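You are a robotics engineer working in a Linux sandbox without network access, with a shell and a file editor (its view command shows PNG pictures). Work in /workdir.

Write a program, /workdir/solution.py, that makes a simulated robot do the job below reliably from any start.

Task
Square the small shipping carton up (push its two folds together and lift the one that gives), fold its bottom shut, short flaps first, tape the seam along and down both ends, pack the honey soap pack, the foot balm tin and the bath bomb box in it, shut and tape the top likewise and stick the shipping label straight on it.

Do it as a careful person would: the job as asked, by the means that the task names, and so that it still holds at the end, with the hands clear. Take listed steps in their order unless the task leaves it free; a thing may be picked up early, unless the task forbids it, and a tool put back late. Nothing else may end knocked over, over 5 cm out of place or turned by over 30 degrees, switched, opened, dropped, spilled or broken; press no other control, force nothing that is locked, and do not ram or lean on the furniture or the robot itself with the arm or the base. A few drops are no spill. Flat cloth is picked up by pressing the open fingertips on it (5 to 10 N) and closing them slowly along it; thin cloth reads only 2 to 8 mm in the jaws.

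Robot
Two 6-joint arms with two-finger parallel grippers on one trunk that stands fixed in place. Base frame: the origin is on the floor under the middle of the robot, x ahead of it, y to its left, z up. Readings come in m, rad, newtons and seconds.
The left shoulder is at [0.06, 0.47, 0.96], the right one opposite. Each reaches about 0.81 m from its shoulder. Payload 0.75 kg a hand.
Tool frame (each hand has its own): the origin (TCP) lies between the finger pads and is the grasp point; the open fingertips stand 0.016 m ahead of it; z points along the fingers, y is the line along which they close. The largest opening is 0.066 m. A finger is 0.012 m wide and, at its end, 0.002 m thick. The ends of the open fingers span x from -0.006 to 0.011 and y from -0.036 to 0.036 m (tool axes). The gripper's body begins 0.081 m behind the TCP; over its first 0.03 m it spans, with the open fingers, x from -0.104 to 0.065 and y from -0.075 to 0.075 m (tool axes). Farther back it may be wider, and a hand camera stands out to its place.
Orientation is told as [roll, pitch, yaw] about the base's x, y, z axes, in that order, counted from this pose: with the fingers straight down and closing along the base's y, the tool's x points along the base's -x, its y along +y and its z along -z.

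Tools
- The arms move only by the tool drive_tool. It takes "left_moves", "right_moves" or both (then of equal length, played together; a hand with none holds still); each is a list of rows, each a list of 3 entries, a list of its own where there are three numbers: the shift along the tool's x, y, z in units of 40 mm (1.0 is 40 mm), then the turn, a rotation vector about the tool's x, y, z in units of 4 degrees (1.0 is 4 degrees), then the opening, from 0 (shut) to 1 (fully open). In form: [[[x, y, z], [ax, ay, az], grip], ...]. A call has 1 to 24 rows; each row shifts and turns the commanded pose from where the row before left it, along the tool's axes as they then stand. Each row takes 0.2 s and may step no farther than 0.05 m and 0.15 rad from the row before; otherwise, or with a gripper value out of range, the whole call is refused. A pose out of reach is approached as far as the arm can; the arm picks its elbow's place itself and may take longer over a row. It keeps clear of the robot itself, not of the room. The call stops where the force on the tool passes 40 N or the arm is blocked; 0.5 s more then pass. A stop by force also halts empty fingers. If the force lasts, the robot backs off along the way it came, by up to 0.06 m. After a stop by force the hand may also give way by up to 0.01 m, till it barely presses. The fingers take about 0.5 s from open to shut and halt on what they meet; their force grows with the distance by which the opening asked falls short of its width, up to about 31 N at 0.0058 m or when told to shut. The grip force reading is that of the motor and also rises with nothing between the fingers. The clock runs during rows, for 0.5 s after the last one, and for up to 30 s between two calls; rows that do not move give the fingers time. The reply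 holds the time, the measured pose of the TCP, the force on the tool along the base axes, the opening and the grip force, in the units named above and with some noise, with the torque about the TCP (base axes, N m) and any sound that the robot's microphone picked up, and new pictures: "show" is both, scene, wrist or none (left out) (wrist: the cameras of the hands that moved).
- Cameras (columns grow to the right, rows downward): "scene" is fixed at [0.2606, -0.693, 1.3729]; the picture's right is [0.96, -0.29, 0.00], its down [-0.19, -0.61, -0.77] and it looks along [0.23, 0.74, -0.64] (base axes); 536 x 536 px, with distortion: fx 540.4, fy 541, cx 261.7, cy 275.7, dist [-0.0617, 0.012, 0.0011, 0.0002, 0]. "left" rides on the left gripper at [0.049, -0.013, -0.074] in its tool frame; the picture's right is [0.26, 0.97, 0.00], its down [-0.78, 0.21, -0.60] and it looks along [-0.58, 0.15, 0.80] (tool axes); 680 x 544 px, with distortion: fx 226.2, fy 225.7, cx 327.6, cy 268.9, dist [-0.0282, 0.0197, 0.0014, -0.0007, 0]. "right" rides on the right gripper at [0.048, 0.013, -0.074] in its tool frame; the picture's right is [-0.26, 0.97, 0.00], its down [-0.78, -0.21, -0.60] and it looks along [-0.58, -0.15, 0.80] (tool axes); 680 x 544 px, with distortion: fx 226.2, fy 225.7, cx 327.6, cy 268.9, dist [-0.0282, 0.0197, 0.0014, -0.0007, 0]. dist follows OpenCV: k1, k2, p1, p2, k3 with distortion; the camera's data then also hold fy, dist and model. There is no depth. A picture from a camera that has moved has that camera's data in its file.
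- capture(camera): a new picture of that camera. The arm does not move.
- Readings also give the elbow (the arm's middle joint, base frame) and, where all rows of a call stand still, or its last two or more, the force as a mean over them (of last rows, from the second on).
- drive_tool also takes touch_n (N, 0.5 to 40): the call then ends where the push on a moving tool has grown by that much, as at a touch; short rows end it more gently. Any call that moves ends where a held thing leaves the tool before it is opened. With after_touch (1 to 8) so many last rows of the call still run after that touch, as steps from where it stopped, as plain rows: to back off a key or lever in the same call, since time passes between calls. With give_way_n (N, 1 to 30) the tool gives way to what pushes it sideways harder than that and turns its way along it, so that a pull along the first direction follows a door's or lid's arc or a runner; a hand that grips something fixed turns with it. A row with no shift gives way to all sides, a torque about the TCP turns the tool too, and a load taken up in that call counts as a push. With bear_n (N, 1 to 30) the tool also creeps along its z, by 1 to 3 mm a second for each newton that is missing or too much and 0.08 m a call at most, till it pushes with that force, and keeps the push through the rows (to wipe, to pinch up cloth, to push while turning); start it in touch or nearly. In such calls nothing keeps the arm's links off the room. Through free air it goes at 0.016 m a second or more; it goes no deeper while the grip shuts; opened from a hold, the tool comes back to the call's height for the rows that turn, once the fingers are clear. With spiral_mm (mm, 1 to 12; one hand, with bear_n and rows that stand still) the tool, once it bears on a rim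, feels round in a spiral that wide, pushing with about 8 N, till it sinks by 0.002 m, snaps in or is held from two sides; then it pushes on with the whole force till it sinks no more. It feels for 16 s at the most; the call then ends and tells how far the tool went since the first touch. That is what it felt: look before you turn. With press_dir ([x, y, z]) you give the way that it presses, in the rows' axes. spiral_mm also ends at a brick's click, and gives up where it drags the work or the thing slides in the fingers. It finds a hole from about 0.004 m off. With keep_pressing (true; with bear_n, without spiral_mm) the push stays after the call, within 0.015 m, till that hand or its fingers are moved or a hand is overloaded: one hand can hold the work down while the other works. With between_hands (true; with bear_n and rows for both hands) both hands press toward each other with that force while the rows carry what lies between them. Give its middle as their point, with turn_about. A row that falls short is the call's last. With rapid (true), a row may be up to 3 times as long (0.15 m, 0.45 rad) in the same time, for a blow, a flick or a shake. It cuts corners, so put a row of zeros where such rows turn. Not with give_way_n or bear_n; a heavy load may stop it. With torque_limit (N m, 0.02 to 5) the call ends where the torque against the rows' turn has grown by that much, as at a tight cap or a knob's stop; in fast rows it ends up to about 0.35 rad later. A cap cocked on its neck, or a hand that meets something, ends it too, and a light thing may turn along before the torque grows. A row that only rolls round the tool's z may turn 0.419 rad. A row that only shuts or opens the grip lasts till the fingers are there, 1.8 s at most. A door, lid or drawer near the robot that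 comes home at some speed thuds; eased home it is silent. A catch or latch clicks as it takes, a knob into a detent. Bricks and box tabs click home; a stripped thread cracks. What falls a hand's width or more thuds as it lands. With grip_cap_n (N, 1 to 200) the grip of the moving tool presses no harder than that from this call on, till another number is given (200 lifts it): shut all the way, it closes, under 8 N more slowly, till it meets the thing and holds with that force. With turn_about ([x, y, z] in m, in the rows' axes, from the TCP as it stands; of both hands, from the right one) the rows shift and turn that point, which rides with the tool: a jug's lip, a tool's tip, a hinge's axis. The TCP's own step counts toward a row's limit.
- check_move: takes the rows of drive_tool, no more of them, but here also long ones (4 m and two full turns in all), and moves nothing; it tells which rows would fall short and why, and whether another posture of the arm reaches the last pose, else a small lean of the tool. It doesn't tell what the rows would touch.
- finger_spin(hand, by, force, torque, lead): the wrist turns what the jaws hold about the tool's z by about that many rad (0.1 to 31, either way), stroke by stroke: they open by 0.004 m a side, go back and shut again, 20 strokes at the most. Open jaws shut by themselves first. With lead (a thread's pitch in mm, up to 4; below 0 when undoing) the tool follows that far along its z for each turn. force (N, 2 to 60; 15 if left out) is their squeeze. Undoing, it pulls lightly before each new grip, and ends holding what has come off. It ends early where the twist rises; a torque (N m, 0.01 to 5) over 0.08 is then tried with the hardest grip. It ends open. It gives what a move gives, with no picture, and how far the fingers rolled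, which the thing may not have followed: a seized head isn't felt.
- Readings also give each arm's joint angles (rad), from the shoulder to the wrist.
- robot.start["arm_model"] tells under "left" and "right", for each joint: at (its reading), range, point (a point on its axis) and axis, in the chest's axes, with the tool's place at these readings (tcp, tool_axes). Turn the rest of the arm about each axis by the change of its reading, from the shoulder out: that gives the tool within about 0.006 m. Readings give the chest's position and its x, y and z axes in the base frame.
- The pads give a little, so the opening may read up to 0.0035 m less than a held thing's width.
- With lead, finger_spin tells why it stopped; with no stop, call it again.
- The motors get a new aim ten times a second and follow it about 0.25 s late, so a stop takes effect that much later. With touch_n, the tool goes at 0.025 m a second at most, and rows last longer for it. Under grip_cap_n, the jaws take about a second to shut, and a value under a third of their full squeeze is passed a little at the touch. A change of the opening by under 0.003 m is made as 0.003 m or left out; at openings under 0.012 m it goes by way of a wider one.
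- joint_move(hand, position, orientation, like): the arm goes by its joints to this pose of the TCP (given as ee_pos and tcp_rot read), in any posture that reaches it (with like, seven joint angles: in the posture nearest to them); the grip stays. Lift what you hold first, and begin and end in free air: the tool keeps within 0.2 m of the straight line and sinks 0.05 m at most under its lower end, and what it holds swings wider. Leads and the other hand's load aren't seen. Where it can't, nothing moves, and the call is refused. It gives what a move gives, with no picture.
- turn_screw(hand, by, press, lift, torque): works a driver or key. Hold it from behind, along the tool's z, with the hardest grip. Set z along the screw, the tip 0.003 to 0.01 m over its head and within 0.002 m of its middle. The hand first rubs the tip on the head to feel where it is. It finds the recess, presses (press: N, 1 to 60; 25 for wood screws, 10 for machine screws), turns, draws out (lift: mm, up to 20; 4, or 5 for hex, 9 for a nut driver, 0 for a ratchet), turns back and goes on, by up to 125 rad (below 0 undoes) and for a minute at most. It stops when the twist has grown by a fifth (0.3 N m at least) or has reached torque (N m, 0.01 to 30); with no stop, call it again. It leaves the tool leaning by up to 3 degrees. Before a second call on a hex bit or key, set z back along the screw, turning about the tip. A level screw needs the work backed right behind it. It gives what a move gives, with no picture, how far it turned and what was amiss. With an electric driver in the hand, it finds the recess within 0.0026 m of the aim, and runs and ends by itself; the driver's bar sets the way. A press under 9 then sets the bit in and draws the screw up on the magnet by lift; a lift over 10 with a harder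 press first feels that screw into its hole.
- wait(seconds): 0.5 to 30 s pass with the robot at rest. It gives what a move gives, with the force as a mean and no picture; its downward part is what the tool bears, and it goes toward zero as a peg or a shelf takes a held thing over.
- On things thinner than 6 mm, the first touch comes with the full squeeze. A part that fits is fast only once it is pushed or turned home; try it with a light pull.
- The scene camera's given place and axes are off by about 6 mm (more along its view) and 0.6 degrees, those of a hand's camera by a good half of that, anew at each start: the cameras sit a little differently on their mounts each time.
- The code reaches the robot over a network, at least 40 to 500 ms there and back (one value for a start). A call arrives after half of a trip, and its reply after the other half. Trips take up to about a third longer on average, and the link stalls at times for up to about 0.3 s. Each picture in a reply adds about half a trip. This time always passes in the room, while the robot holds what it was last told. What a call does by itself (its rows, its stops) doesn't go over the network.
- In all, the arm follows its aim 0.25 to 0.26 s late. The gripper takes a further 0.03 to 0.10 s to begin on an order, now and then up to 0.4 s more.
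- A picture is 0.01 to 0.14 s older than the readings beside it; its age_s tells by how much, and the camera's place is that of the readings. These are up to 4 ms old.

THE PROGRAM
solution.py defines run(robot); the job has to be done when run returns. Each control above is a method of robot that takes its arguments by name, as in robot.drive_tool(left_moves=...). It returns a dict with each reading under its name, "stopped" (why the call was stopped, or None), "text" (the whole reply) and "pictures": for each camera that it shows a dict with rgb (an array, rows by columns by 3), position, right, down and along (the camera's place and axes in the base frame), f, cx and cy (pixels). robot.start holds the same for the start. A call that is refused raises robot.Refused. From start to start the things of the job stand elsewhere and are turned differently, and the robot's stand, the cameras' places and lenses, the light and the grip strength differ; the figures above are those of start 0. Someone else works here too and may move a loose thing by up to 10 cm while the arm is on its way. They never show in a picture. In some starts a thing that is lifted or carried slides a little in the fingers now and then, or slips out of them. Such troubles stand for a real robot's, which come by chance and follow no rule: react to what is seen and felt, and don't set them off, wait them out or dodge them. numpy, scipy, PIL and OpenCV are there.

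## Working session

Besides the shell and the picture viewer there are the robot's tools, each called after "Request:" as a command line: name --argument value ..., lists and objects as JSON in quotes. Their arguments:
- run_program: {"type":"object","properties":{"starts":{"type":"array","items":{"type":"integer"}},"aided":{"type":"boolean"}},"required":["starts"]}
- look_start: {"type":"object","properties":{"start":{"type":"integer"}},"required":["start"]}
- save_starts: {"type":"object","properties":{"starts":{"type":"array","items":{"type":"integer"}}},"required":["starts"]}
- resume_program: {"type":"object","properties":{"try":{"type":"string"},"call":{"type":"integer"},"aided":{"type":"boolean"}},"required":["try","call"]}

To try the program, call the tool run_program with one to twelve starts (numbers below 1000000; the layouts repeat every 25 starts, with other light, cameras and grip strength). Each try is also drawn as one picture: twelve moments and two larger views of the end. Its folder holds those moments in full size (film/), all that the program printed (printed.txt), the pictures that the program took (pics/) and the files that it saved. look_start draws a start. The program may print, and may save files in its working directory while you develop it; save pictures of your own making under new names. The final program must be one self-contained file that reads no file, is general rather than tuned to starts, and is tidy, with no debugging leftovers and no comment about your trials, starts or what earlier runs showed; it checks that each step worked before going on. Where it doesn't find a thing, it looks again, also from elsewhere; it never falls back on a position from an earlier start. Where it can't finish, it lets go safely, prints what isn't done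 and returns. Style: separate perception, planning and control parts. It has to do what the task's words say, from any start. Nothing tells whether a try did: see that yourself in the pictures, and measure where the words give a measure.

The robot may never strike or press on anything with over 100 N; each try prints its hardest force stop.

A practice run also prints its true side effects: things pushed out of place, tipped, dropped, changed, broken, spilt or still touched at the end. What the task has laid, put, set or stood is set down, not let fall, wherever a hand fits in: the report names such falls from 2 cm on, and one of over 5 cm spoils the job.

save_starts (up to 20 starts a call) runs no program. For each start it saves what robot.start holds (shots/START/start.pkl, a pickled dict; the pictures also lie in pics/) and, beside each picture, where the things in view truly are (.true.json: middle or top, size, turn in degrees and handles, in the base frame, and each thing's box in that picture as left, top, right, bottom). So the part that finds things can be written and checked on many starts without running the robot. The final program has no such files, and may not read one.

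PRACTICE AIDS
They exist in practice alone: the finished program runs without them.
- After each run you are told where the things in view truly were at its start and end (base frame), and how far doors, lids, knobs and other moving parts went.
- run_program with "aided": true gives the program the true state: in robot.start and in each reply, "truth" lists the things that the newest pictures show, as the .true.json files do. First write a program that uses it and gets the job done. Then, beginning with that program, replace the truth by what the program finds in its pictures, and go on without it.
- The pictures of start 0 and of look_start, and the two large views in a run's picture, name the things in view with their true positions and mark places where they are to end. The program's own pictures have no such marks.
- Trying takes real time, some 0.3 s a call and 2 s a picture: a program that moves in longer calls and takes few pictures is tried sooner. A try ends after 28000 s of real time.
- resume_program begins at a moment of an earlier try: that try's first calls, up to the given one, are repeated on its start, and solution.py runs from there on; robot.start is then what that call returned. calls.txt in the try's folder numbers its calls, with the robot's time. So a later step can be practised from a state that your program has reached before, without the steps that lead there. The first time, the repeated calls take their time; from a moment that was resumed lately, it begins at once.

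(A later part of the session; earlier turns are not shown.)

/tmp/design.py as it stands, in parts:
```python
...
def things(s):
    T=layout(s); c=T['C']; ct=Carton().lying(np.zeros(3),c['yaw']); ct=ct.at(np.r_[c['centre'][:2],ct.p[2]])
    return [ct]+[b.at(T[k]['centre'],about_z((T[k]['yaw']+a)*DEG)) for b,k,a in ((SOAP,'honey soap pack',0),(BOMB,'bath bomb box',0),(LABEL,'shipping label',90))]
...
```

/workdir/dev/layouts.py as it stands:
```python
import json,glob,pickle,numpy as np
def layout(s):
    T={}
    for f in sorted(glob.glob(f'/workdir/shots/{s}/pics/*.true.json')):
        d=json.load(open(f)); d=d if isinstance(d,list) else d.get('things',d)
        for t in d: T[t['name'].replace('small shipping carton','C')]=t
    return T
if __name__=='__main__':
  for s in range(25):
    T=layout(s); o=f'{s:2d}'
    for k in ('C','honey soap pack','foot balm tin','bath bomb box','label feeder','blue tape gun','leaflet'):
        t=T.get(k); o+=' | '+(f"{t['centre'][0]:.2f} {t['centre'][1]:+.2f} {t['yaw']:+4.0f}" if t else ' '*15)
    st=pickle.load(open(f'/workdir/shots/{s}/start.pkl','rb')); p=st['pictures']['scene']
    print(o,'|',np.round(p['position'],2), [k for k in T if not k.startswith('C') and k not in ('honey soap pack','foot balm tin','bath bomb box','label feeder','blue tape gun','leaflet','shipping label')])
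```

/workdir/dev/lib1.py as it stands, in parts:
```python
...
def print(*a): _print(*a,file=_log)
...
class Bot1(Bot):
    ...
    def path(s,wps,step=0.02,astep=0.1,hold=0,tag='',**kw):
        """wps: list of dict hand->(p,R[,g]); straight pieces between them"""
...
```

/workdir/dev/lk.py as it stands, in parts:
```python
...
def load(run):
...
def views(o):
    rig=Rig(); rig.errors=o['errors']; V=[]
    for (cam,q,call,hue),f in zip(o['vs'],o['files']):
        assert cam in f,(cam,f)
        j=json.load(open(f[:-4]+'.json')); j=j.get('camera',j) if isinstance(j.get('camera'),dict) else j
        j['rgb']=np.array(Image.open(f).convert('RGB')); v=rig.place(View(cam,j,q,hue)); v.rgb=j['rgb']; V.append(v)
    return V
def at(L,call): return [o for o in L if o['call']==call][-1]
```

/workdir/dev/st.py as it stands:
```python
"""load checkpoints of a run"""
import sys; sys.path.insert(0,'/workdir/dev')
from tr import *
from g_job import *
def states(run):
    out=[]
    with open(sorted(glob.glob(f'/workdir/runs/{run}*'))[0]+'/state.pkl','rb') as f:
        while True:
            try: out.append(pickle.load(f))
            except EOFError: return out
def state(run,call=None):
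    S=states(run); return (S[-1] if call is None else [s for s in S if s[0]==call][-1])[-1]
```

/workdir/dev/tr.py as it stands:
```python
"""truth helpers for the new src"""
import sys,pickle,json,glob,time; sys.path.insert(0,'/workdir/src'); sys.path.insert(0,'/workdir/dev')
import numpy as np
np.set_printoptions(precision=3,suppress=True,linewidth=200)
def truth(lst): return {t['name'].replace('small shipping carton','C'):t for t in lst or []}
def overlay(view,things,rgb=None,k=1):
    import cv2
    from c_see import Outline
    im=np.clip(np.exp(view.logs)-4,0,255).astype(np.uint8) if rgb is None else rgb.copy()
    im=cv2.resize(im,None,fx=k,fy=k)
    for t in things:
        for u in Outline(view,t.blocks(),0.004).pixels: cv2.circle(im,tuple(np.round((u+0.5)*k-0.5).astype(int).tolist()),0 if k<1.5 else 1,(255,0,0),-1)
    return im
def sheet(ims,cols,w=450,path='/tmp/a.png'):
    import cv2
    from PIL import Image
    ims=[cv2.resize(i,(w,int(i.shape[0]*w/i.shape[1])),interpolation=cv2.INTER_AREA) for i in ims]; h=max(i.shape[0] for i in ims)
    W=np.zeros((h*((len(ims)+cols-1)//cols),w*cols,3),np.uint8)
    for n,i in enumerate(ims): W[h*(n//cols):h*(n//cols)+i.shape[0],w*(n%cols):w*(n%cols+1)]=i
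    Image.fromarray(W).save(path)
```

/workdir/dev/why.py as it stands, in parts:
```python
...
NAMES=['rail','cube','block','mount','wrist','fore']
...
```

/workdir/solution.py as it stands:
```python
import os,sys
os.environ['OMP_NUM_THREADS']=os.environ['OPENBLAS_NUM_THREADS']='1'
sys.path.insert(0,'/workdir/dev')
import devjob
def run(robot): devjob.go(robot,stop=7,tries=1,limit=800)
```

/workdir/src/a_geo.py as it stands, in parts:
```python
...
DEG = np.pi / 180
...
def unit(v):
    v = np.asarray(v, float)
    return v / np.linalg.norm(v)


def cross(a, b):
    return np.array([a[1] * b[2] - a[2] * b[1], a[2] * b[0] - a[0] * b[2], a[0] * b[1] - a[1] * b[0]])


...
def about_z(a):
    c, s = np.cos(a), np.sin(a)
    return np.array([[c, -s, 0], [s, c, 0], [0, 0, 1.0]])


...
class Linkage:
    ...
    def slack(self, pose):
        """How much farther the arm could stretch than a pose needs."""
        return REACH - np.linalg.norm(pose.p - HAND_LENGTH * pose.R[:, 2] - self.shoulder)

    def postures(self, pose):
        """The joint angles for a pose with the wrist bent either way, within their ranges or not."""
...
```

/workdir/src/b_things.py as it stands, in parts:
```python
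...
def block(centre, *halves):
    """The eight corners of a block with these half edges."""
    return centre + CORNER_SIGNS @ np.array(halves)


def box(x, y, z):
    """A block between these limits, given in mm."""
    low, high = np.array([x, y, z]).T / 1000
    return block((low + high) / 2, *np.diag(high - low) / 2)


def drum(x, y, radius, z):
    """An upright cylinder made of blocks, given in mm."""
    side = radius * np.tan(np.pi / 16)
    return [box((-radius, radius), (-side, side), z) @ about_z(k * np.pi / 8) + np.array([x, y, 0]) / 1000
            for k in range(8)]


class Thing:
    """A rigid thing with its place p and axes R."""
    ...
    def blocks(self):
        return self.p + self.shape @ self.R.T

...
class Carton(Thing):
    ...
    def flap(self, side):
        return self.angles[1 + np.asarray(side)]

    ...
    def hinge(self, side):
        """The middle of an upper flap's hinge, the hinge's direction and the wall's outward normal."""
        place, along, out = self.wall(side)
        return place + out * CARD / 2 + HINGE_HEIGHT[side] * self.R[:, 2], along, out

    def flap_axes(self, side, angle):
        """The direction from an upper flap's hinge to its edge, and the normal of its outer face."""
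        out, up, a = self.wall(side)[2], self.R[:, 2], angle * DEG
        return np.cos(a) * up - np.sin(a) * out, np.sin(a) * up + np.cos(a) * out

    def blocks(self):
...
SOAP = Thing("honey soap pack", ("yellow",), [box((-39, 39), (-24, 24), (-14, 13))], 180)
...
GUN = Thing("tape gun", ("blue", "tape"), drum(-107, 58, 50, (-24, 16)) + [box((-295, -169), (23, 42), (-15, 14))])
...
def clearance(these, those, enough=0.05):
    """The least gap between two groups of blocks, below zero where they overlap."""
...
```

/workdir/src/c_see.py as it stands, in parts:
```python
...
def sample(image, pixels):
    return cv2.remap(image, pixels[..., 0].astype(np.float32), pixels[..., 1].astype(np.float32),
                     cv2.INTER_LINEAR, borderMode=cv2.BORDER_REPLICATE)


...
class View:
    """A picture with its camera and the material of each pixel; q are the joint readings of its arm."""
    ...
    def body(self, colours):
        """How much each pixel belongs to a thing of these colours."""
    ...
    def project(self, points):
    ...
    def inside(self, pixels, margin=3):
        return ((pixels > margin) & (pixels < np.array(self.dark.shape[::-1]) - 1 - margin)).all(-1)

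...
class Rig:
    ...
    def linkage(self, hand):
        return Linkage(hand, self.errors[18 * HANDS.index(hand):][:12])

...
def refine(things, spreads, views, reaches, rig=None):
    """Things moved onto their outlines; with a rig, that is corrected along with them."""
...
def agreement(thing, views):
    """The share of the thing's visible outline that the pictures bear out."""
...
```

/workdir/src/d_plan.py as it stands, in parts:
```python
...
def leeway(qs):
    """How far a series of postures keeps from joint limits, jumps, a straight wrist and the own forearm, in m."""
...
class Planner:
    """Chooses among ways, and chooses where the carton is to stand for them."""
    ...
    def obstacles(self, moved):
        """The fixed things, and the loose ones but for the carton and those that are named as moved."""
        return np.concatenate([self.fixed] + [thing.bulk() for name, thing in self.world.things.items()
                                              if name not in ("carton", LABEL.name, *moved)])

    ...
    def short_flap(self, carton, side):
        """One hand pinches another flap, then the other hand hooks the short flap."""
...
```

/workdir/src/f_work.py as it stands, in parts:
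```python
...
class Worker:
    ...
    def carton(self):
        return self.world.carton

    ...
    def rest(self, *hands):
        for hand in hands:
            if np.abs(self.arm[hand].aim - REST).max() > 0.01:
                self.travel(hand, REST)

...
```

View /tmp/a.png

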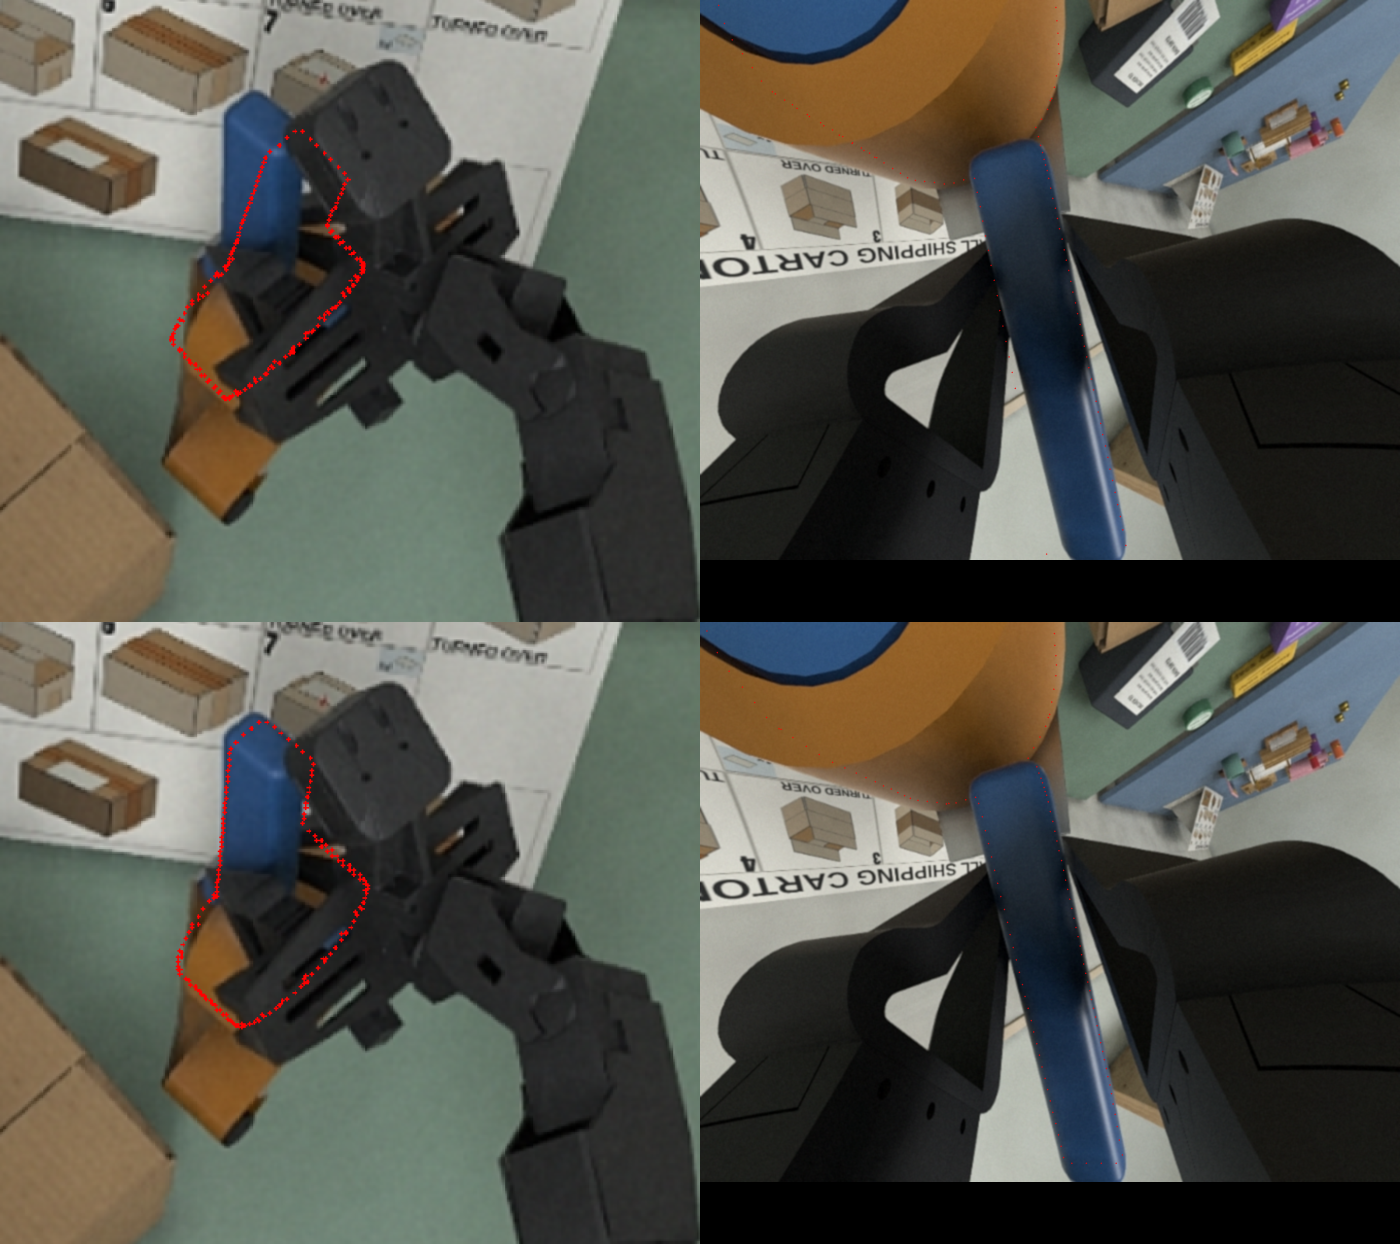

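```bash
cd /workdir && cat > /tmp/g2.py <<'EOF'
import sys; sys.path.insert(0,'/workdir/dev')
from lk import *
L=load('064_start2'); o=at(L,501); V=views(o); g=o['result']
ims=[]
def crop(v,g,k=3,r=110):
    c=v.project(g.p+g.R@[-.07,.03,0]); im=overlay(v,[g],v.rgb,k)
    for u in v.project(g.p+np.array([[0,0,.024],[0,0,-.024]])@g.R.T): cv2.circle(im,tuple(((u+.5)*k).astype(int).tolist()),3,(0,255,255),-1)
    x,y=(c*k).astype(int); r*=k; im=cv2.copyMakeBorder(im,r,r,r,r,0); return im[y:y+2*r,x:x+2*r]
ims=[crop(V[0],g,6,60),crop(V[2],g,3,130)]
for f in sorted(glob.glob('runs/05[1-4]*/pics/*_left.png'))[:0]: print(f)
sheet(ims,2,700)
EOF
python3 /tmp/g2.py; ls runs/05[1-4]*/pics | head -120 | tr '\n' ' '
```

```text
runs/051_start2/pics: 205_right.json 205_right.png 206_scene.json 206_scene.png 213_scene.json 213_scene.png 214_right.json 214_right.png 216_scene.json 216_scene.png 217_right.json 217_right.png 219_scene.json 219_scene.png 220_right.json 220_right.png 221_left.json 221_left.png  runs/052_start2/pics: 221_scene.json 221_scene.png 247_scene.json 247_scene.png 266_scene.json 266_scene.png 275_scene.json 275_scene.png  runs/053_start12/pics: 000_left.json 000_left.png 000_right.json 000_right.png 000_scene.json 000_scene.png  runs/053_start2/pics: 000_left.json 000_left.png 000_right.json 000_right.png 000_scene.json 000_scene.png 003_scene.json 003_scene.png 005_left.json 005_left.png 007_left.json 007_left.png 010_left.json 010_left.png 012_left.json 012_left.png 015_left.json 015_left.png 017_left.json 017_left.png 019_left.json 019_left.png 022_left.json 022_left.png 024_left.json 024_left.png 026_left.json 026_left.png 029_left.json 029_left.png 031_left.json 031_left.png 034_left.json 034_left.png 036_left.json 036_left.png 038_left.json 038_left.png 041_left.json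 041_left.png 043_left.json 043_left.png 046_left.json 046_left.png 048_left.json 048_left.png 051_left.json 051_left.png 053_left.json 053_left.png 056_left.json 056_left.png 060_right.json 060_right.png 062_right.json 062_right.png 064_right.json 064_right.png 067_right.json 067_right.png 069_right.json 069_right.png 071_right.json 071_right.png 074_right.json 074_right.png 076_right.json 076_right.png 079_right.json 079_right.png 081_right.json 081_right.png 083_right.json 083_right.png 086_right.json 086_right.png 088_right.json 088_right.png 091_right.json 091_right.png 093_right.json 
```

View /tmp/a.png

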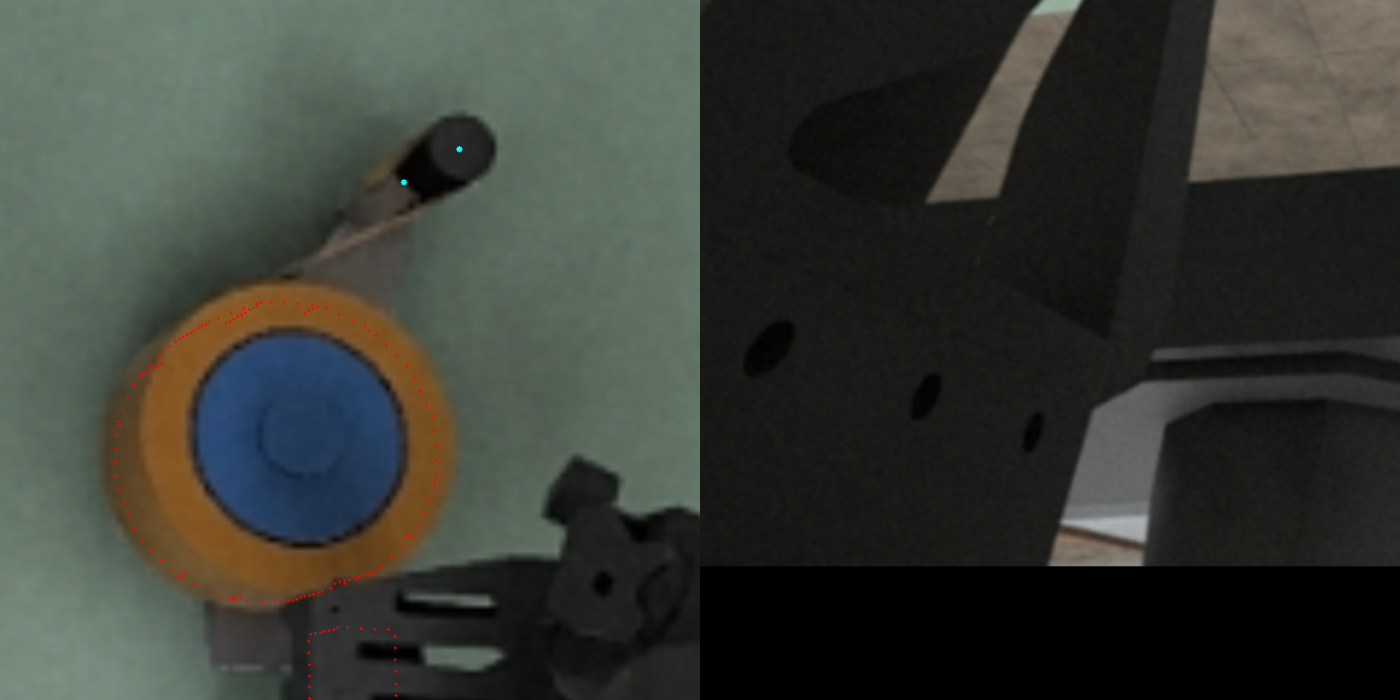

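```bash
cd /workdir && cat > /tmp/g3.py <<'EOF'
import sys; sys.path.insert(0,'/workdir/dev')
from lk import *
from layouts import layout
S={}
for s in range(25):
    t=layout(s).get('blue tape gun')
    if t: S.setdefault(tuple(t['size']),[]).append(s)
print(S)
ims=[]
for s in (2,20):
    run=f'064_start{s}'; st=states(run)[0][-1]; w=st['world']; g=w.things[GUN.name]
    for f in sorted(glob.glob(f'runs/{run}/pics/*_right.png'))[:12]:
        j=json.load(open(f[:-4]+'.json')); j['rgb']=np.array(Image.open(f).convert('RGB')); v=View('right',j,None,w.hues['right'])
        c=v.project(g.p+g.R@[-.07,.03,0]); d=np.linalg.norm(v.position-g.p)
        if v.inside(c,20) and d<0.5:
            r=int(0.14/d*226)+20; im=cv2.copyMakeBorder(j['rgb'],r,r,r,r,0); x,y=c.astype(int); ims.append(im[y:y+2*r,x:x+2*r]); print(f,d)
sheet(ims[:8],4,380)
EOF
python3 /tmp/g3.py
```

```text
{(0.307, 0.125, 0.058): [3, 4, 6, 7, 8, 10, 14, 16, 23]}
runs/064_start2/pics/079_right.png 0.37338295031592295
runs/064_start20/pics/079_right.png 0.4530345063637789
```

View /tmp/a.png

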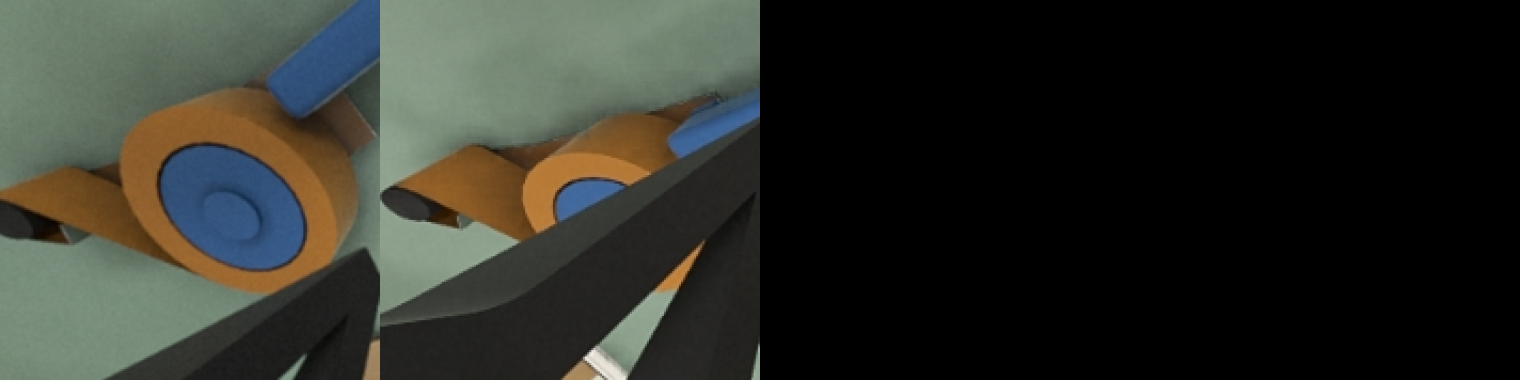

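```bash
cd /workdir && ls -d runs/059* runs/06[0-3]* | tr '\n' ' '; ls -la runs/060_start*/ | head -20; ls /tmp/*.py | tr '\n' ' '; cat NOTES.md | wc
```

```text
runs/059_start0 runs/059_start1 runs/059_start10 runs/059_start11 runs/059_start16 runs/059_start18 runs/059_start22 runs/059_start23 runs/059_start5 runs/059_start9 runs/060_start11 runs/060_start18 runs/060_start23 runs/060_start9 runs/061_start0 runs/061_start2 runs/062_start2 runs/062_start20 runs/063_start2 runs/063_start20 runs/060_start11/:
total 21412
drwxr-xr-x  4 agent agent     4096 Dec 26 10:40 .
drwxr-xr-x 86 agent agent     4096 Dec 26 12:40 ..
-rw-r--r--  1 agent agent 20901522 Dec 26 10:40 cal.pkl
-rw-r--r--  1 agent agent      935 Jan  1  1970 calls.txt
drwxr-xr-x  2 agent agent     4096 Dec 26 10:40 film
-rw-r--r--  1 agent agent   992965 Jan  1  1970 film.png
-rw-r--r--  1 agent agent     2016 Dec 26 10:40 log.txt
drwxr-xr-x  2 agent agent     4096 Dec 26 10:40 pics
-rw-r--r--  1 agent agent        0 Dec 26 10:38 printed.txt
-rw-r--r--  1 agent agent      881 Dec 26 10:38 solution.py

runs/060_start18/:
total 21484
drwxr-xr-x  4 agent agent     4096 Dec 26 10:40 .
drwxr-xr-x 86 agent agent     4096 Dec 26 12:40 ..
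-rw-r--r--  1 agent agent 20900218 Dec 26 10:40 cal.pkl
-rw-r--r--  1 agent agent      935 Jan  1  1970 calls.txt
drwxr-xr-x  2 agent agent     4096 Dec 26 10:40 film
/tmp/c1.py /tmp/c2.py /tmp/d1.py /tmp/d2.py /tmp/d3.py /tmp/design.py /tmp/fr.py /tmp/fr2.py /tmp/fr3.py /tmp/g1.py /tmp/g2.py /tmp/g3.py /tmp/h1.py /tmp/h2.py /tmp/h3.py /tmp/ident.py /tmp/m1.py /tmp/p1.py /tmp/p2.py /tmp/p3.py /tmp/p4.py /tmp/reach.py /tmp/s1.py /tmp/s2.py /tmp/s3.py /tmp/tab.py /tmp/v1.py /tmp/v2.py /tmp/v3.py /tmp/v4.py /tmp/v5.py /tmp/v6.py      57    1541    9163
```

```bash
cd /workdir && cat runs/060_start11/solution.py; cat /tmp/s3.py | head -40
```

```text
import sys,pickle; sys.path.insert(0,'/workdir/src')
from e_ctl import *
def run(robot):
    c=Control(robot); out=[]; log=open('log.txt','a',buffering=1)
    unknown=np.array([box((172,1000),(-1000,1000),(700,850)),box((600,1000),(-800,300),(700,1020))])
    def travel(h,q):
        a=c.arm[h]; o=c.arm[HANDS[1-HANDS.index(h)]]
        for x in route(a.linkage,a.aim,q,a.width,np.concatenate([unknown,TRUNK[:1],o.blocks()])):
            c.swing(h,x); print(h,(x/DEG).round(),((a.q-x)/DEG).round(1),file=log)
    def cap(cam):
        r=robot.capture(camera=cam); out.append((cam,c.arm[cam].q.copy() if cam in HANDS else None,r['pictures'][cam],r.get('truth')))
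    for h in HANDS: travel(h,REST)
    cap('scene')
    for h in HANDS:
        for q in SURVEY: travel(h,q); cap(h)
        travel(h,REST); cap(h)
    pickle.dump((robot.start.get('truth'),out),open('cal.pkl','wb'))
import sys; sys.path.insert(0,'/tmp')
from s2 import *
ims=[]
for s in (9,11,18,23):
    w,V,T,out=load(s); g=T['blue tape gun']; R=about_z(g['yaw']*DEG)
    d=w.things[SOAP.name].p-T[SOAP.name]['centre']; d[2]=0
    G=GUN.at(np.array(g['centre'])+d-R@[-.1415,.0505,0],R)
    r0=ROLL.at(GUN.resting().p)
    print(s,'true roll',G.p+R@ROLL_IN_GUN,np.array(sightings(r0,V))[:,:2].round(3).tolist())
    for gs in guesses_for(r0,V):
        f,a=best_fit([gs],ON_TABLE,V); print('   ',gs.p,overlap(gs,V),f.p,a)
```

```bash
cd /workdir && cat /tmp/s2.py | head -30; cat > /tmp/g4.py <<'EOF'
import sys; sys.path.insert(0,'/tmp'); sys.path.insert(0,'/workdir/dev')
from s2 import *
import b_things
def plate(a,b,z,t=0.6):
    a,b=np.array([*a,0.])/1000,np.array([*b,0.])/1000
    return block((a+b)/2+Z*np.mean(z)/1000,(b-a)/2,cross(Z,unit(b-a))*t/1000,Z*np.ptp(z)/2000)
def shape(p):
    u,v,r,z0,z1,sx,sy=p
    return np.array(drum(u,v,r,(z0,z1))+[box((-295,-169),(23,42),(-15,14)),plate((-4,-12),(sx,sy),(-24,24))])
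ims=[]
for s in (9,11,18,23):
    w,V,T,out=load(s); g=T['blue tape gun']; R=about_z(g['yaw']*DEG)
    d=w.things[SOAP.name].p-T[SOAP.name]['centre']; d[2]=0
    G=GUN.at(np.array(g['centre'])+d-R@[-.1415,.0505,0],R)
    G.shape=shape((-102,58,55,-24,24,-58,91))
    for v,o in zip(V,out):
        c=v.project(G.p+G.R@[-.1,.03,0]); dist=np.linalg.norm(v.position-G.p)
        if v.inside(c,60) and (dist<0.5 or v.camera=='scene') and (G.p-v.position)@v.R[:,2]>0:
            k=4; r=int(0.17/dist*v.focal[0]*k); im=overlay(v,[G],np.asarray(o[2]['rgb']),k)
            im=cv2.copyMakeBorder(im,r,r,r,r,0); x,y=(c*k).astype(int); ims.append(im[y:y+2*r,x:x+2*r])
sheet(ims[:12],4,400)
EOF
python3 /tmp/g4.py
```

```text
import sys; sys.path.insert(0,'/workdir/dev')
from tr import *
from c_see import *
import os
def load(s):
    T0,out=pickle.load(open(f'/workdir/runs/060_start{s}/cal.pkl','rb')); T=truth(T0)
    for o in out: T.update(truth(o[3]))
    w=World(); V=[w.view(o[0],o[2],o[1]) for o in out]
    f=f'/tmp/w{s}.pkl'
    if os.path.exists(f): w=pickle.load(open(f,'rb')); [w.rig.place(v) for v in V]
    else: w.survey(V); pickle.dump(w,open(f,'wb'))
    return w,V,T,out
def crop(v,p,things,half,k,rgb=None):
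    u=((v.project(p)+0.5)*k).astype(int); im=overlay(v,things,rgb,k=k); im=cv2.copyMakeBorder(im,half,half,half,half,0)
    return im[u[1]:u[1]+2*half,u[0]:u[0]+2*half]
if __name__=='__main__':
  ims=[]
  for s in (23,18,11):
    w,V,T,out=load(s); g=T['blue tape gun']; R=about_z(g['yaw']*DEG)
    d=w.things[SOAP.name].p-T[SOAP.name]['centre']; d[2]=0
    G=GUN.at(np.array(g['centre'])+d-R@[-.1415,.0505,0],R)
    print(g)
    for k in (-2,-1) if s!=11 else (-2,14):
        ims.append(crop(V[k],G.p+R@[-.12,.04,0],[G],250,2 if k==-2 else 3,out[k][2]['rgb']))
    if s==11:
        for t in w.things.values():
            o=''
            for v in V:
                ol=Outline(v,t.blocks()); ol.match(t.colours,6); m=ol.miss(ol.points(t.blocks())); o+=' %.1f'%np.sqrt((m**2).mean()) if len(m)>5 else '  - '
            print(t.name[:6],o)Traceback (most recent call last):
  File "/tmp/g4.py", line 12, in <module>
    w,V,T,out=load(s); g=T['blue tape gun']; R=about_z(g['yaw']*DEG)
              ~~~~^^^
  File "/tmp/s2.py", line 10, in load
    if os.path.exists(f): w=pickle.load(open(f,'rb')); [w.rig.place(v) for v in V]
                                                        ^^^^^
AttributeError: 'tuple' object has no attribute 'rig'
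```

```bash
cd /workdir && sed -i "s|/tmp/w{s}.pkl|/tmp/sv{s}.pkl|" /tmp/s2.py && OMP_NUM_THREADS=1 python3 /tmp/g4.py
```

```text
(no output)
```

View /tmp/a.png

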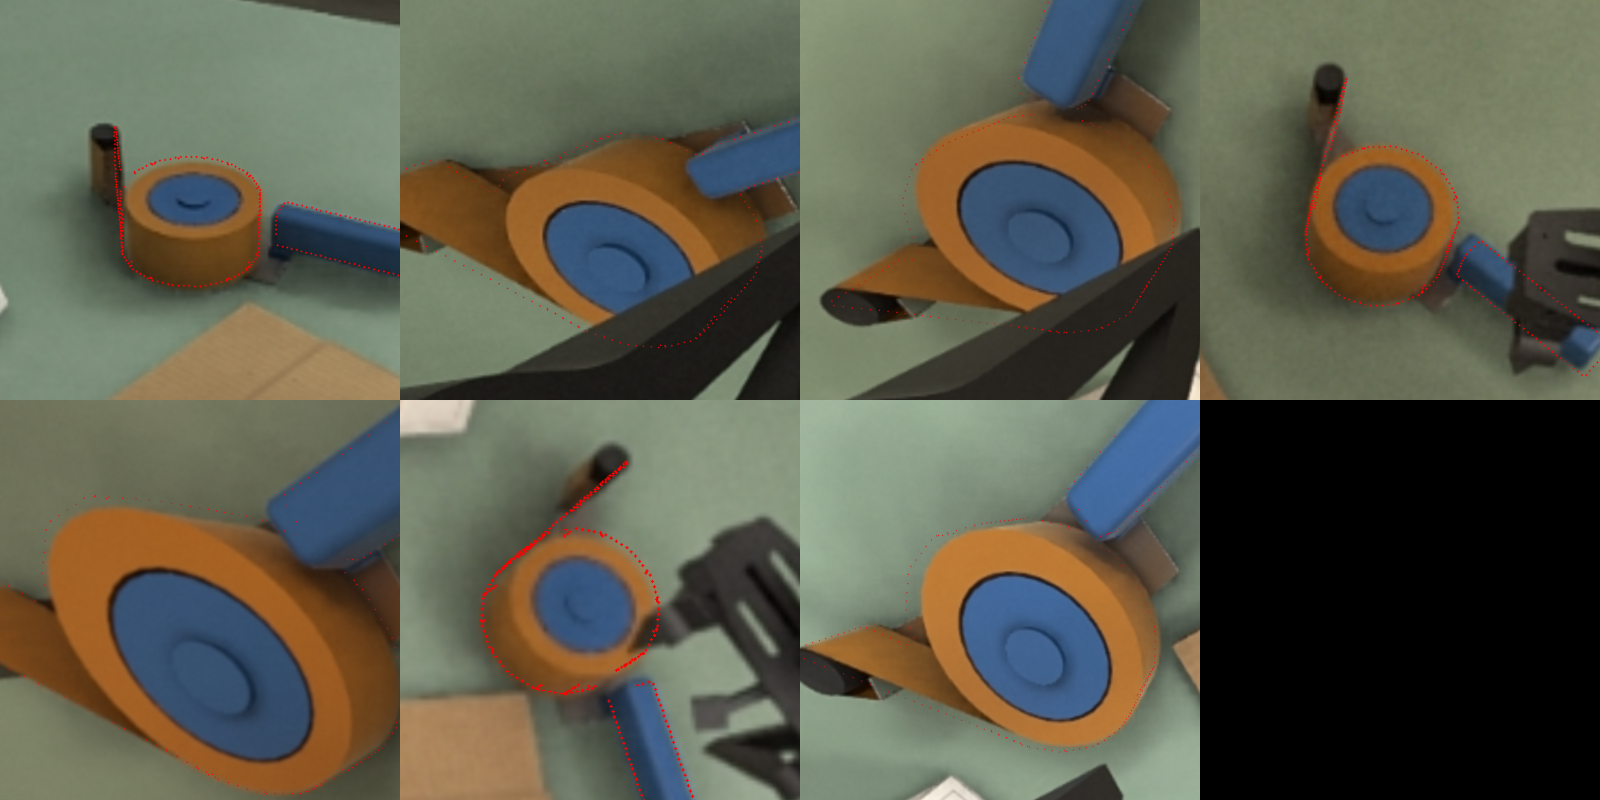

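```bash
cd /workdir && cat > /tmp/g5.py <<'EOF'
import sys; sys.path.insert(0,'/tmp'); sys.path.insert(0,'/workdir/dev')
from s2 import *
from lk import load as lload, views as lviews, at
def plate(a,b,z,t=0.6):
    a,b=np.array([*a,0.])/1000,np.array([*b,0.])/1000
    return block((a+b)/2+Z*np.mean(z)/1000,(b-a)/2,cross(Z,unit(b-a))*t/1000,Z*np.ptp(z)/2000)
def shape(p):
    u,v,r,z0,z1,sx,sy,hu,hv0,hv1,hz0,hz1,ax=p
    return np.array(drum(u,v,r,(z0,z1))+[box((-295,hu),(hv0,hv1),(hz0,hz1)),plate((ax,-10),(sx,sy),(z0,z1))])
class G(Thing):
    def moved(s,step):
        t=Thing.moved(s,step); t.par=s.par+step[6:]*1000; t.shape=shape(t.par); return t
P0=np.array((-105,58,53,-24,22,-62,88,-169,23,42,-15,14,-6.))
ims=[]
for s in (9,11,18,23):
    w,V,T,out=load(s); g=T['blue tape gun']; R=about_z(g['yaw']*DEG)
    d=w.things[SOAP.name].p-T[SOAP.name]['centre']; d[2]=0
    t=G('tape gun',GUN.colours,shape(P0)); t.par=P0; t=t.at(np.array(g['centre'])+d-R@[-.1415,.0505,0],R)
    V2=[v for v in V if np.linalg.norm(v.position-t.p)<0.6 or v.camera=='scene']
    f=refine([t],[np.concatenate([[.001,.001,.0003,.001,.001,.01],np.ones(13)*.004])],V2,(8,6,4,3,3))[0]
    print(s,g['centre'],g['tilt'],f.par.round(1),(f.p-t.p)*1e3,agreement(f,V2),agreement(w.things[GUN.name],V2))
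    for v,o in zip(V,out):
        c=v.project(f.p+f.R@[-.1,.03,0]); dist=np.linalg.norm(v.position-f.p)
        if v.inside(c,60) and (dist<0.5 or v.camera=='scene') and (f.p-v.position)@v.R[:,2]>0:
            k=4; r=int(0.17/dist*v.focal[0]*k); rgb=np.asarray(o[2]['rgb']).copy(); rgb[v.body(GUN.colours)>0.5,1]=200; im=overlay(v,[f],rgb,k)
            im=cv2.copyMakeBorder(im,r,r,r,r,0); x,y=(c*k).astype(int); ims.append(im[y:y+2*r,x:x+2*r])
sheet(ims[:12],4,400)
EOF
OMP_NUM_THREADS=1 python3 /tmp/g5.py
```

```text
9 [0.563, -0.517, 0.769] 0 [-107.3   60.2   49.9  -25.7   21.9  -65.    86.3 -168.6   23.5   41.7  -16.3   12.5  -10.7] [ 0.621  0.265 -0.026] 0.7866242038216561 0.8301886792452831
11 [0.496, -0.566, 0.769] 0 [-110.7   54.9   50.   -29.3   20.5  -65.2   86.2 -172.    23.9   43.1  -14.7   14.5  -10.3] [-1.039 -1.087 -0.034] 0.7489539748953975 0.7649769585253456
18 [0.493, -0.626, 0.769] 0 [-100.7   58.1   51.6  -23.    24.4  -60.6   89.2 -164.6   21.8   40.9  -14.9   14.2   -6.9] [ 0.895 -0.041  0.021] 0.8368055555555556 0.7344398340248963
23 [0.435, -0.573, 0.769] 0 [-105.1   58.6   51.2  -26.4   21.8  -64.4   87.1 -166.9   22.9   41.3  -16.1   12.8   -8.8] [ 0.383  0.285 -0.027] 0.867231638418079 0.795774647887324
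```

View /tmp/a.png

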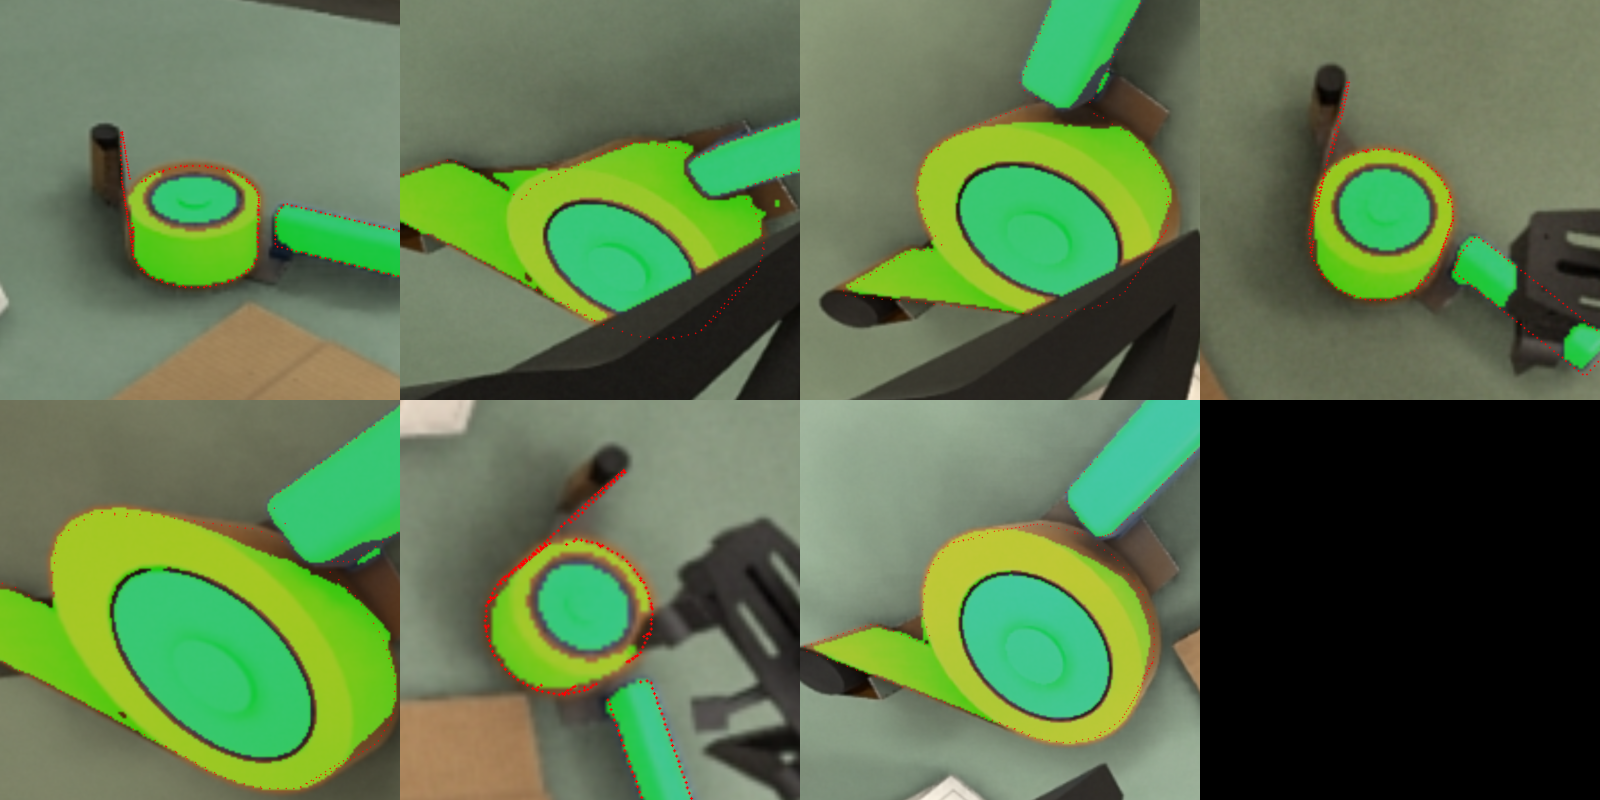

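```bash
cd /workdir && cat > /tmp/k1.py <<'EOF'
import sys; sys.path.insert(0,'/workdir/dev')
from lk import *
from why import why,NAMES
for run,call,side in (('064_start2',320,NEAR),('064_start20',289,NEAR),('064_start2',355,FAR)):
    w=state(run,call)['world']; P=Planner(w); c=w.carton; k=P.short_flap(c,side)
    print(run,call,k.hand,k.room,'facing',k.way[-1].R[:,0]@c.hinge(side)[1],k.way[-1].p, (k.postures[-1]/DEG).round())
    B=c.blocks(); obst=np.concatenate([B[[0,1,4,5]]])
    for i,(pose,bl) in enumerate(zip(k.way,k.blocks)):
        cl=[clearance(b[None],obst) for b in bl]; j=int(np.argmin(cl))
        print('  ',i,'near %.0f'%(cl[j]*1e3),j,'partner %.0f'%(1e3*clearance(bl,k.partner.blocks[-1])),'other %.0f'%(1e3*clearance(bl,P.obstacles(()))),'lee %.0f'%(1e3*leeway(k.postures[i:i+1])),'slack %.0f'%(1e3*P.linkage[k.hand].slack(pose)),(k.postures[i]/DEG).round())
EOF
python3 /tmp/k1.py; sed -n '323,326p' runs/064_start2/calls.txt;  sed -n '292,295p' runs/064_start20/calls.txt
```

```text
064_start2 320 left 0.0025884220734424335 facing 0.8820799541113313 [0.416 0.    0.876] [ 62.  53.  46. -30.  80.  72.]
   0 near 47 9 partner 50 other 50 lee 45 slack 120 [ 60.  15.  85. -24.  54.  82.]
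   1 near 27 1 partner 50 other 50 lee 45 slack 118 [ 59.  19.  84. -24.  51.  82.]
   2 near 24 1 partner 50 other 50 lee 45 slack 103 [ 60.  22.  79. -24.  53.  82.]
   3 near 16 1 partner 50 other 50 lee 45 slack 85 [ 61.  26.  73. -24.  57.  81.]
   4 near 8 1 partner 34 other 50 lee 45 slack 68 [ 61.  30.  66. -24.  60.  80.]
   5 near 6 1 partner 22 other 50 lee 45 slack 55 [ 61.  35.  60. -24.  63.  79.]
   6 near 7 1 partner 13 other 50 lee 45 slack 41 [ 61.  40.  53. -24.  67.  77.]
   7 near 7 1 partner 8 other 50 lee 44 slack 30 [ 62.  45.  48. -25.  71.  75.]
   8 near 7 1 partner 14 other 50 lee 39 slack 25 [ 62.  48.  44. -26.  75.  74.]
   9 near 7 1 partner 26 other 50 lee 37 slack 26 [ 62.  49.  45. -26.  74.  75.]
   10 near 7 1 partner 38 other 50 lee 37 slack 29 [ 62.  49.  47. -27.  73.  75.]
   11 near 7 1 partner 48 other 50 lee 38 slack 35 [ 62.  48.  50. -27.  71.  76.]
   12 near 1 2 partner 44 other 50 lee 33 slack 30 [ 62.  51.  47. -29.  76.  74.]
   13 near -8 2 partner 38 other 50 lee 30 slack 27 [ 62.  53.  46. -30.  80.  72.]
064_start20 289 left 0.007618390990706597 facing 0.8825034617639808 [0.454 0.113 0.876] [ 52.  46.  59. -27.  87.  94.]
   0 near 46 9 partner 50 other 50 lee 45 slack 136 [ 57.  11.  90. -31.  68. 111.]
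   1 near 27 1 partner 50 other 50 lee 45 slack 140 [ 54.  14.  91. -32.  63. 111.]
   2 near 24 1 partner 50 other 50 lee 45 slack 124 [ 54.  17.  86. -31.  65. 110.]
   3 near 16 1 partner 50 other 50 lee 45 slack 105 [ 54.  21.  80. -30.  68. 108.]
   4 near 9 1 partner 43 other 50 lee 45 slack 88 [ 54.  25.  74. -29.  70. 105.]
   5 near 5 1 partner 30 other 50 lee 45 slack 77 [ 53.  29.  70. -28.  72. 103.]
   6 near 6 1 partner 21 other 50 lee 45 slack 64 [ 52.  33.  65. -28.  75. 101.]
   7 near 6 1 partner 15 other 50 lee 45 slack 54 [ 51.  37.  61. -27.  78.  98.]
   8 near 6 1 partner 19 other 50 lee 45 slack 48 [ 52.  40.  58. -27.  81.  97.]
   9 near 6 1 partner 31 other 50 lee 45 slack 49 [ 52.  41.  58. -27.  80.  97.]
   10 near 7 1 partner 43 other 50 lee 45 slack 53 [ 51.  42.  60. -27.  79.  98.]
   11 near 7 1 partner 50 other 50 lee 45 slack 59 [ 51.  42.  63. -27.  78.  98.]
   12 near -0 2 partner 50 other 50 lee 45 slack 54 [ 51.  44.  60. -27.  82.  96.]
   13 near -10 2 partner 46 other 50 lee 42 slack 50 [ 52.  46.  59. -27.  87.  94.]
064_start2 355 right 0.012 facing -0.8816057332752585 [ 0.435 -0.149  0.875] [ 52.  26.  95. -37.  49.  66.]
   0 near 50 0 partner 50 other 50 lee 45 slack 210 [ 40.  -4. 110.  -5.  40.  42.]
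   1 near 27 1 partner 50 other 50 lee 45 slack 209 [ 40.  -0. 110.  -5.  36.  42.]
   2 near 23 1 partner 50 other 50 lee 45 slack 200 [ 42.   2. 107.  -7.  37.  46.]
   3 near 15 1 partner 50 other 50 lee 45 slack 189 [ 45.   4. 104. -11.  39.  50.]
   4 near 9 1 partner 50 other 50 lee 45 slack 176 [ 47.   8. 101. -14.  40.  53.]
   5 near 9 1 partner 50 other 50 lee 45 slack 167 [ 48.  11.  98. -16.  41.  55.]
   6 near 9 1 partner 50 other 50 lee 45 slack 156 [ 49.  15.  96. -20.  42.  57.]
   7 near 9 1 partner 38 other 50 lee 45 slack 150 [ 50.  18.  94. -23.  44.  59.]
   8 near 8 1 partner 34 other 50 lee 45 slack 148 [ 51.  20.  93. -26.  45.  61.]
   9 near 7 1 partner 31 other 50 lee 45 slack 150 [ 51.  21.  94. -27.  44.  62.]
   10 near 6 1 partner 36 other 50 lee 45 slack 155 [ 51.  22.  95. -29.  43.  63.]
   11 near 6 1 partner 40 other 50 lee 45 slack 160 [ 51.  22.  97. -30.  42.  64.]
   12 near 2 2 partner 48 other 50 lee 45 slack 157 [ 51.  24.  96. -33.  45.  65.]
   13 near -7 2 partner 50 other 50 lee 45 slack 156 [ 52.  26.  95. -37.  49.  66.]
323 477.9 s drive_tool
324 481.1 s drive_tool
325 485.8 s wait
326 489.6 s drive_tool
292 424.4 s drive_tool
293 427.7 s drive_tool
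294 432.5 s wait
295 436.2 s drive_tool
```

```bash
cd /workdir && cat > /tmp/k2.py <<'EOF'
import sys; sys.path.insert(0,'/workdir/dev')
from lk import *
def scan(carton,side,views):
    hinge,along,_=carton.hinge(side); angles=np.arange(30,116,2)
    ways=np.array([carton.flap_axes(side,a)[0] for a in angles])
    out=[]
    for v in views:
        edge=hinge+np.linspace(-.055,.055,12)[:,None]*along+FLAP*ways[:,None]
        px=v.project(edge); n=v.project(edge+0.002*ways[:,None])-px; t=v.project(edge+0.002*along)-px
        nn=t[...,::-1]*(1,-1); nn/=np.linalg.norm(nn,axis=-1,keepdims=True); nn*=np.sign((nn*n).sum(-1))[...,None]
        L=v.logs.mean(2); k=0.004*v.focal[0]/np.linalg.norm(hinge-v.position)
        a,b=px-k*nn,px+k*nn
        ok=v.inside(px)&(sample(v.hidden,a)<.5)&(sample(v.body(carton.colours),a)>.5)&(sample(v.hidden*(1-v.masks['card']),b)<.5)
        out.append((np.clip(sample(L,a)-sample(L,b),-0.1,0.3)*ok).mean(1))
    return angles,np.array(out)
for run,calls in (('064_start20',(274,305)),('064_start2',(304,337,349,372,384,404,411,428,441))):
    L=load(run)
    for c in calls:
        o=at(L,c); V=views(o); r=o['result']
        for side in (FAR,NEAR):
            A,S=scan(r,side,V); s=S.sum(0); k=s.argmax(); rest=s[np.abs(A-A[k])>10]
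            print(run,c,side,'est %.0f'%r.flap(side),'->',A[k],'%.2f'%s[k],S[:,k].round(2),'second %.2f at %d'%(rest.max(),A[np.abs(A-A[k])>10][rest.argmax()]))
EOF
python3 /tmp/k2.py
```

```text
064_start20 274 2 est 2 -> 76 0.13 [0.11 0.   0.02] second 0.06 at 108
064_start20 274 3 est 0 -> 102 0.23 [0.   0.21 0.01] second 0.07 at 40
064_start20 305 2 est 4 -> 84 0.14 [0.12 0.02 0.  ] second 0.12 at 70
064_start20 305 3 est 43 -> 94 0.58 [0.18 0.27 0.13] second 0.25 at 36
064_start2 304 2 est 5 -> 110 0.07 [-0.    0.06  0.01] second 0.05 at 74
064_start2 304 3 est 1 -> 96 0.25 [-0.    0.28 -0.03] second 0.10 at 34
064_start2 337 2 est 3 -> 70 0.12 [-0.    0.1   0.02] second 0.09 at 88
064_start2 337 3 est 88 -> 90 0.58 [0.12 0.23 0.23] second 0.26 at 78
064_start2 349 2 est 3 -> 90 0.10 [0.   0.07 0.02] second 0.08 at 70
064_start2 349 3 est 88 -> 92 0.48 [0.12 0.28 0.08] second 0.26 at 80
064_start2 372 2 est 73 -> 92 0.62 [0.12 0.3  0.19] second 0.20 at 68
064_start2 372 3 est 88 -> 90 0.53 [0.1  0.2  0.23] second 0.27 at 78
064_start2 384 2 est 73 -> 92 0.56 [0.05 0.28 0.22] second 0.27 at 80
064_start2 384 3 est 88 -> 90 0.51 [0.15 0.22 0.15] second 0.25 at 78
064_start2 404 2 est 88 -> 94 0.63 [0.15 0.28 0.21] second 0.15 at 80
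064_start2 404 3 est 88 -> 92 0.57 [0.1  0.25 0.21] second 0.28 at 80
064_start2 411 2 est 88 -> 92 0.69 [0.25 0.19 0.25] second 0.60 at 70
064_start2 411 3 est 88 -> 94 0.46 [0.08 0.19 0.2 ] second 0.17 at 106
064_start2 428 2 est 88 -> 92 0.55 [0.2  0.24 0.11] second 0.29 at 104
064_start2 428 3 est 88 -> 94 0.51 [0.22 0.22 0.08] second 0.25 at 82
064_start2 441 2 est 88 -> 96 0.50 [ 0.22  0.28 -0.  ] second 0.40 at 108
064_start2 441 3 est 88 -> 100 0.26 [0.25 0.   0.01] second 0.23 at 76
```

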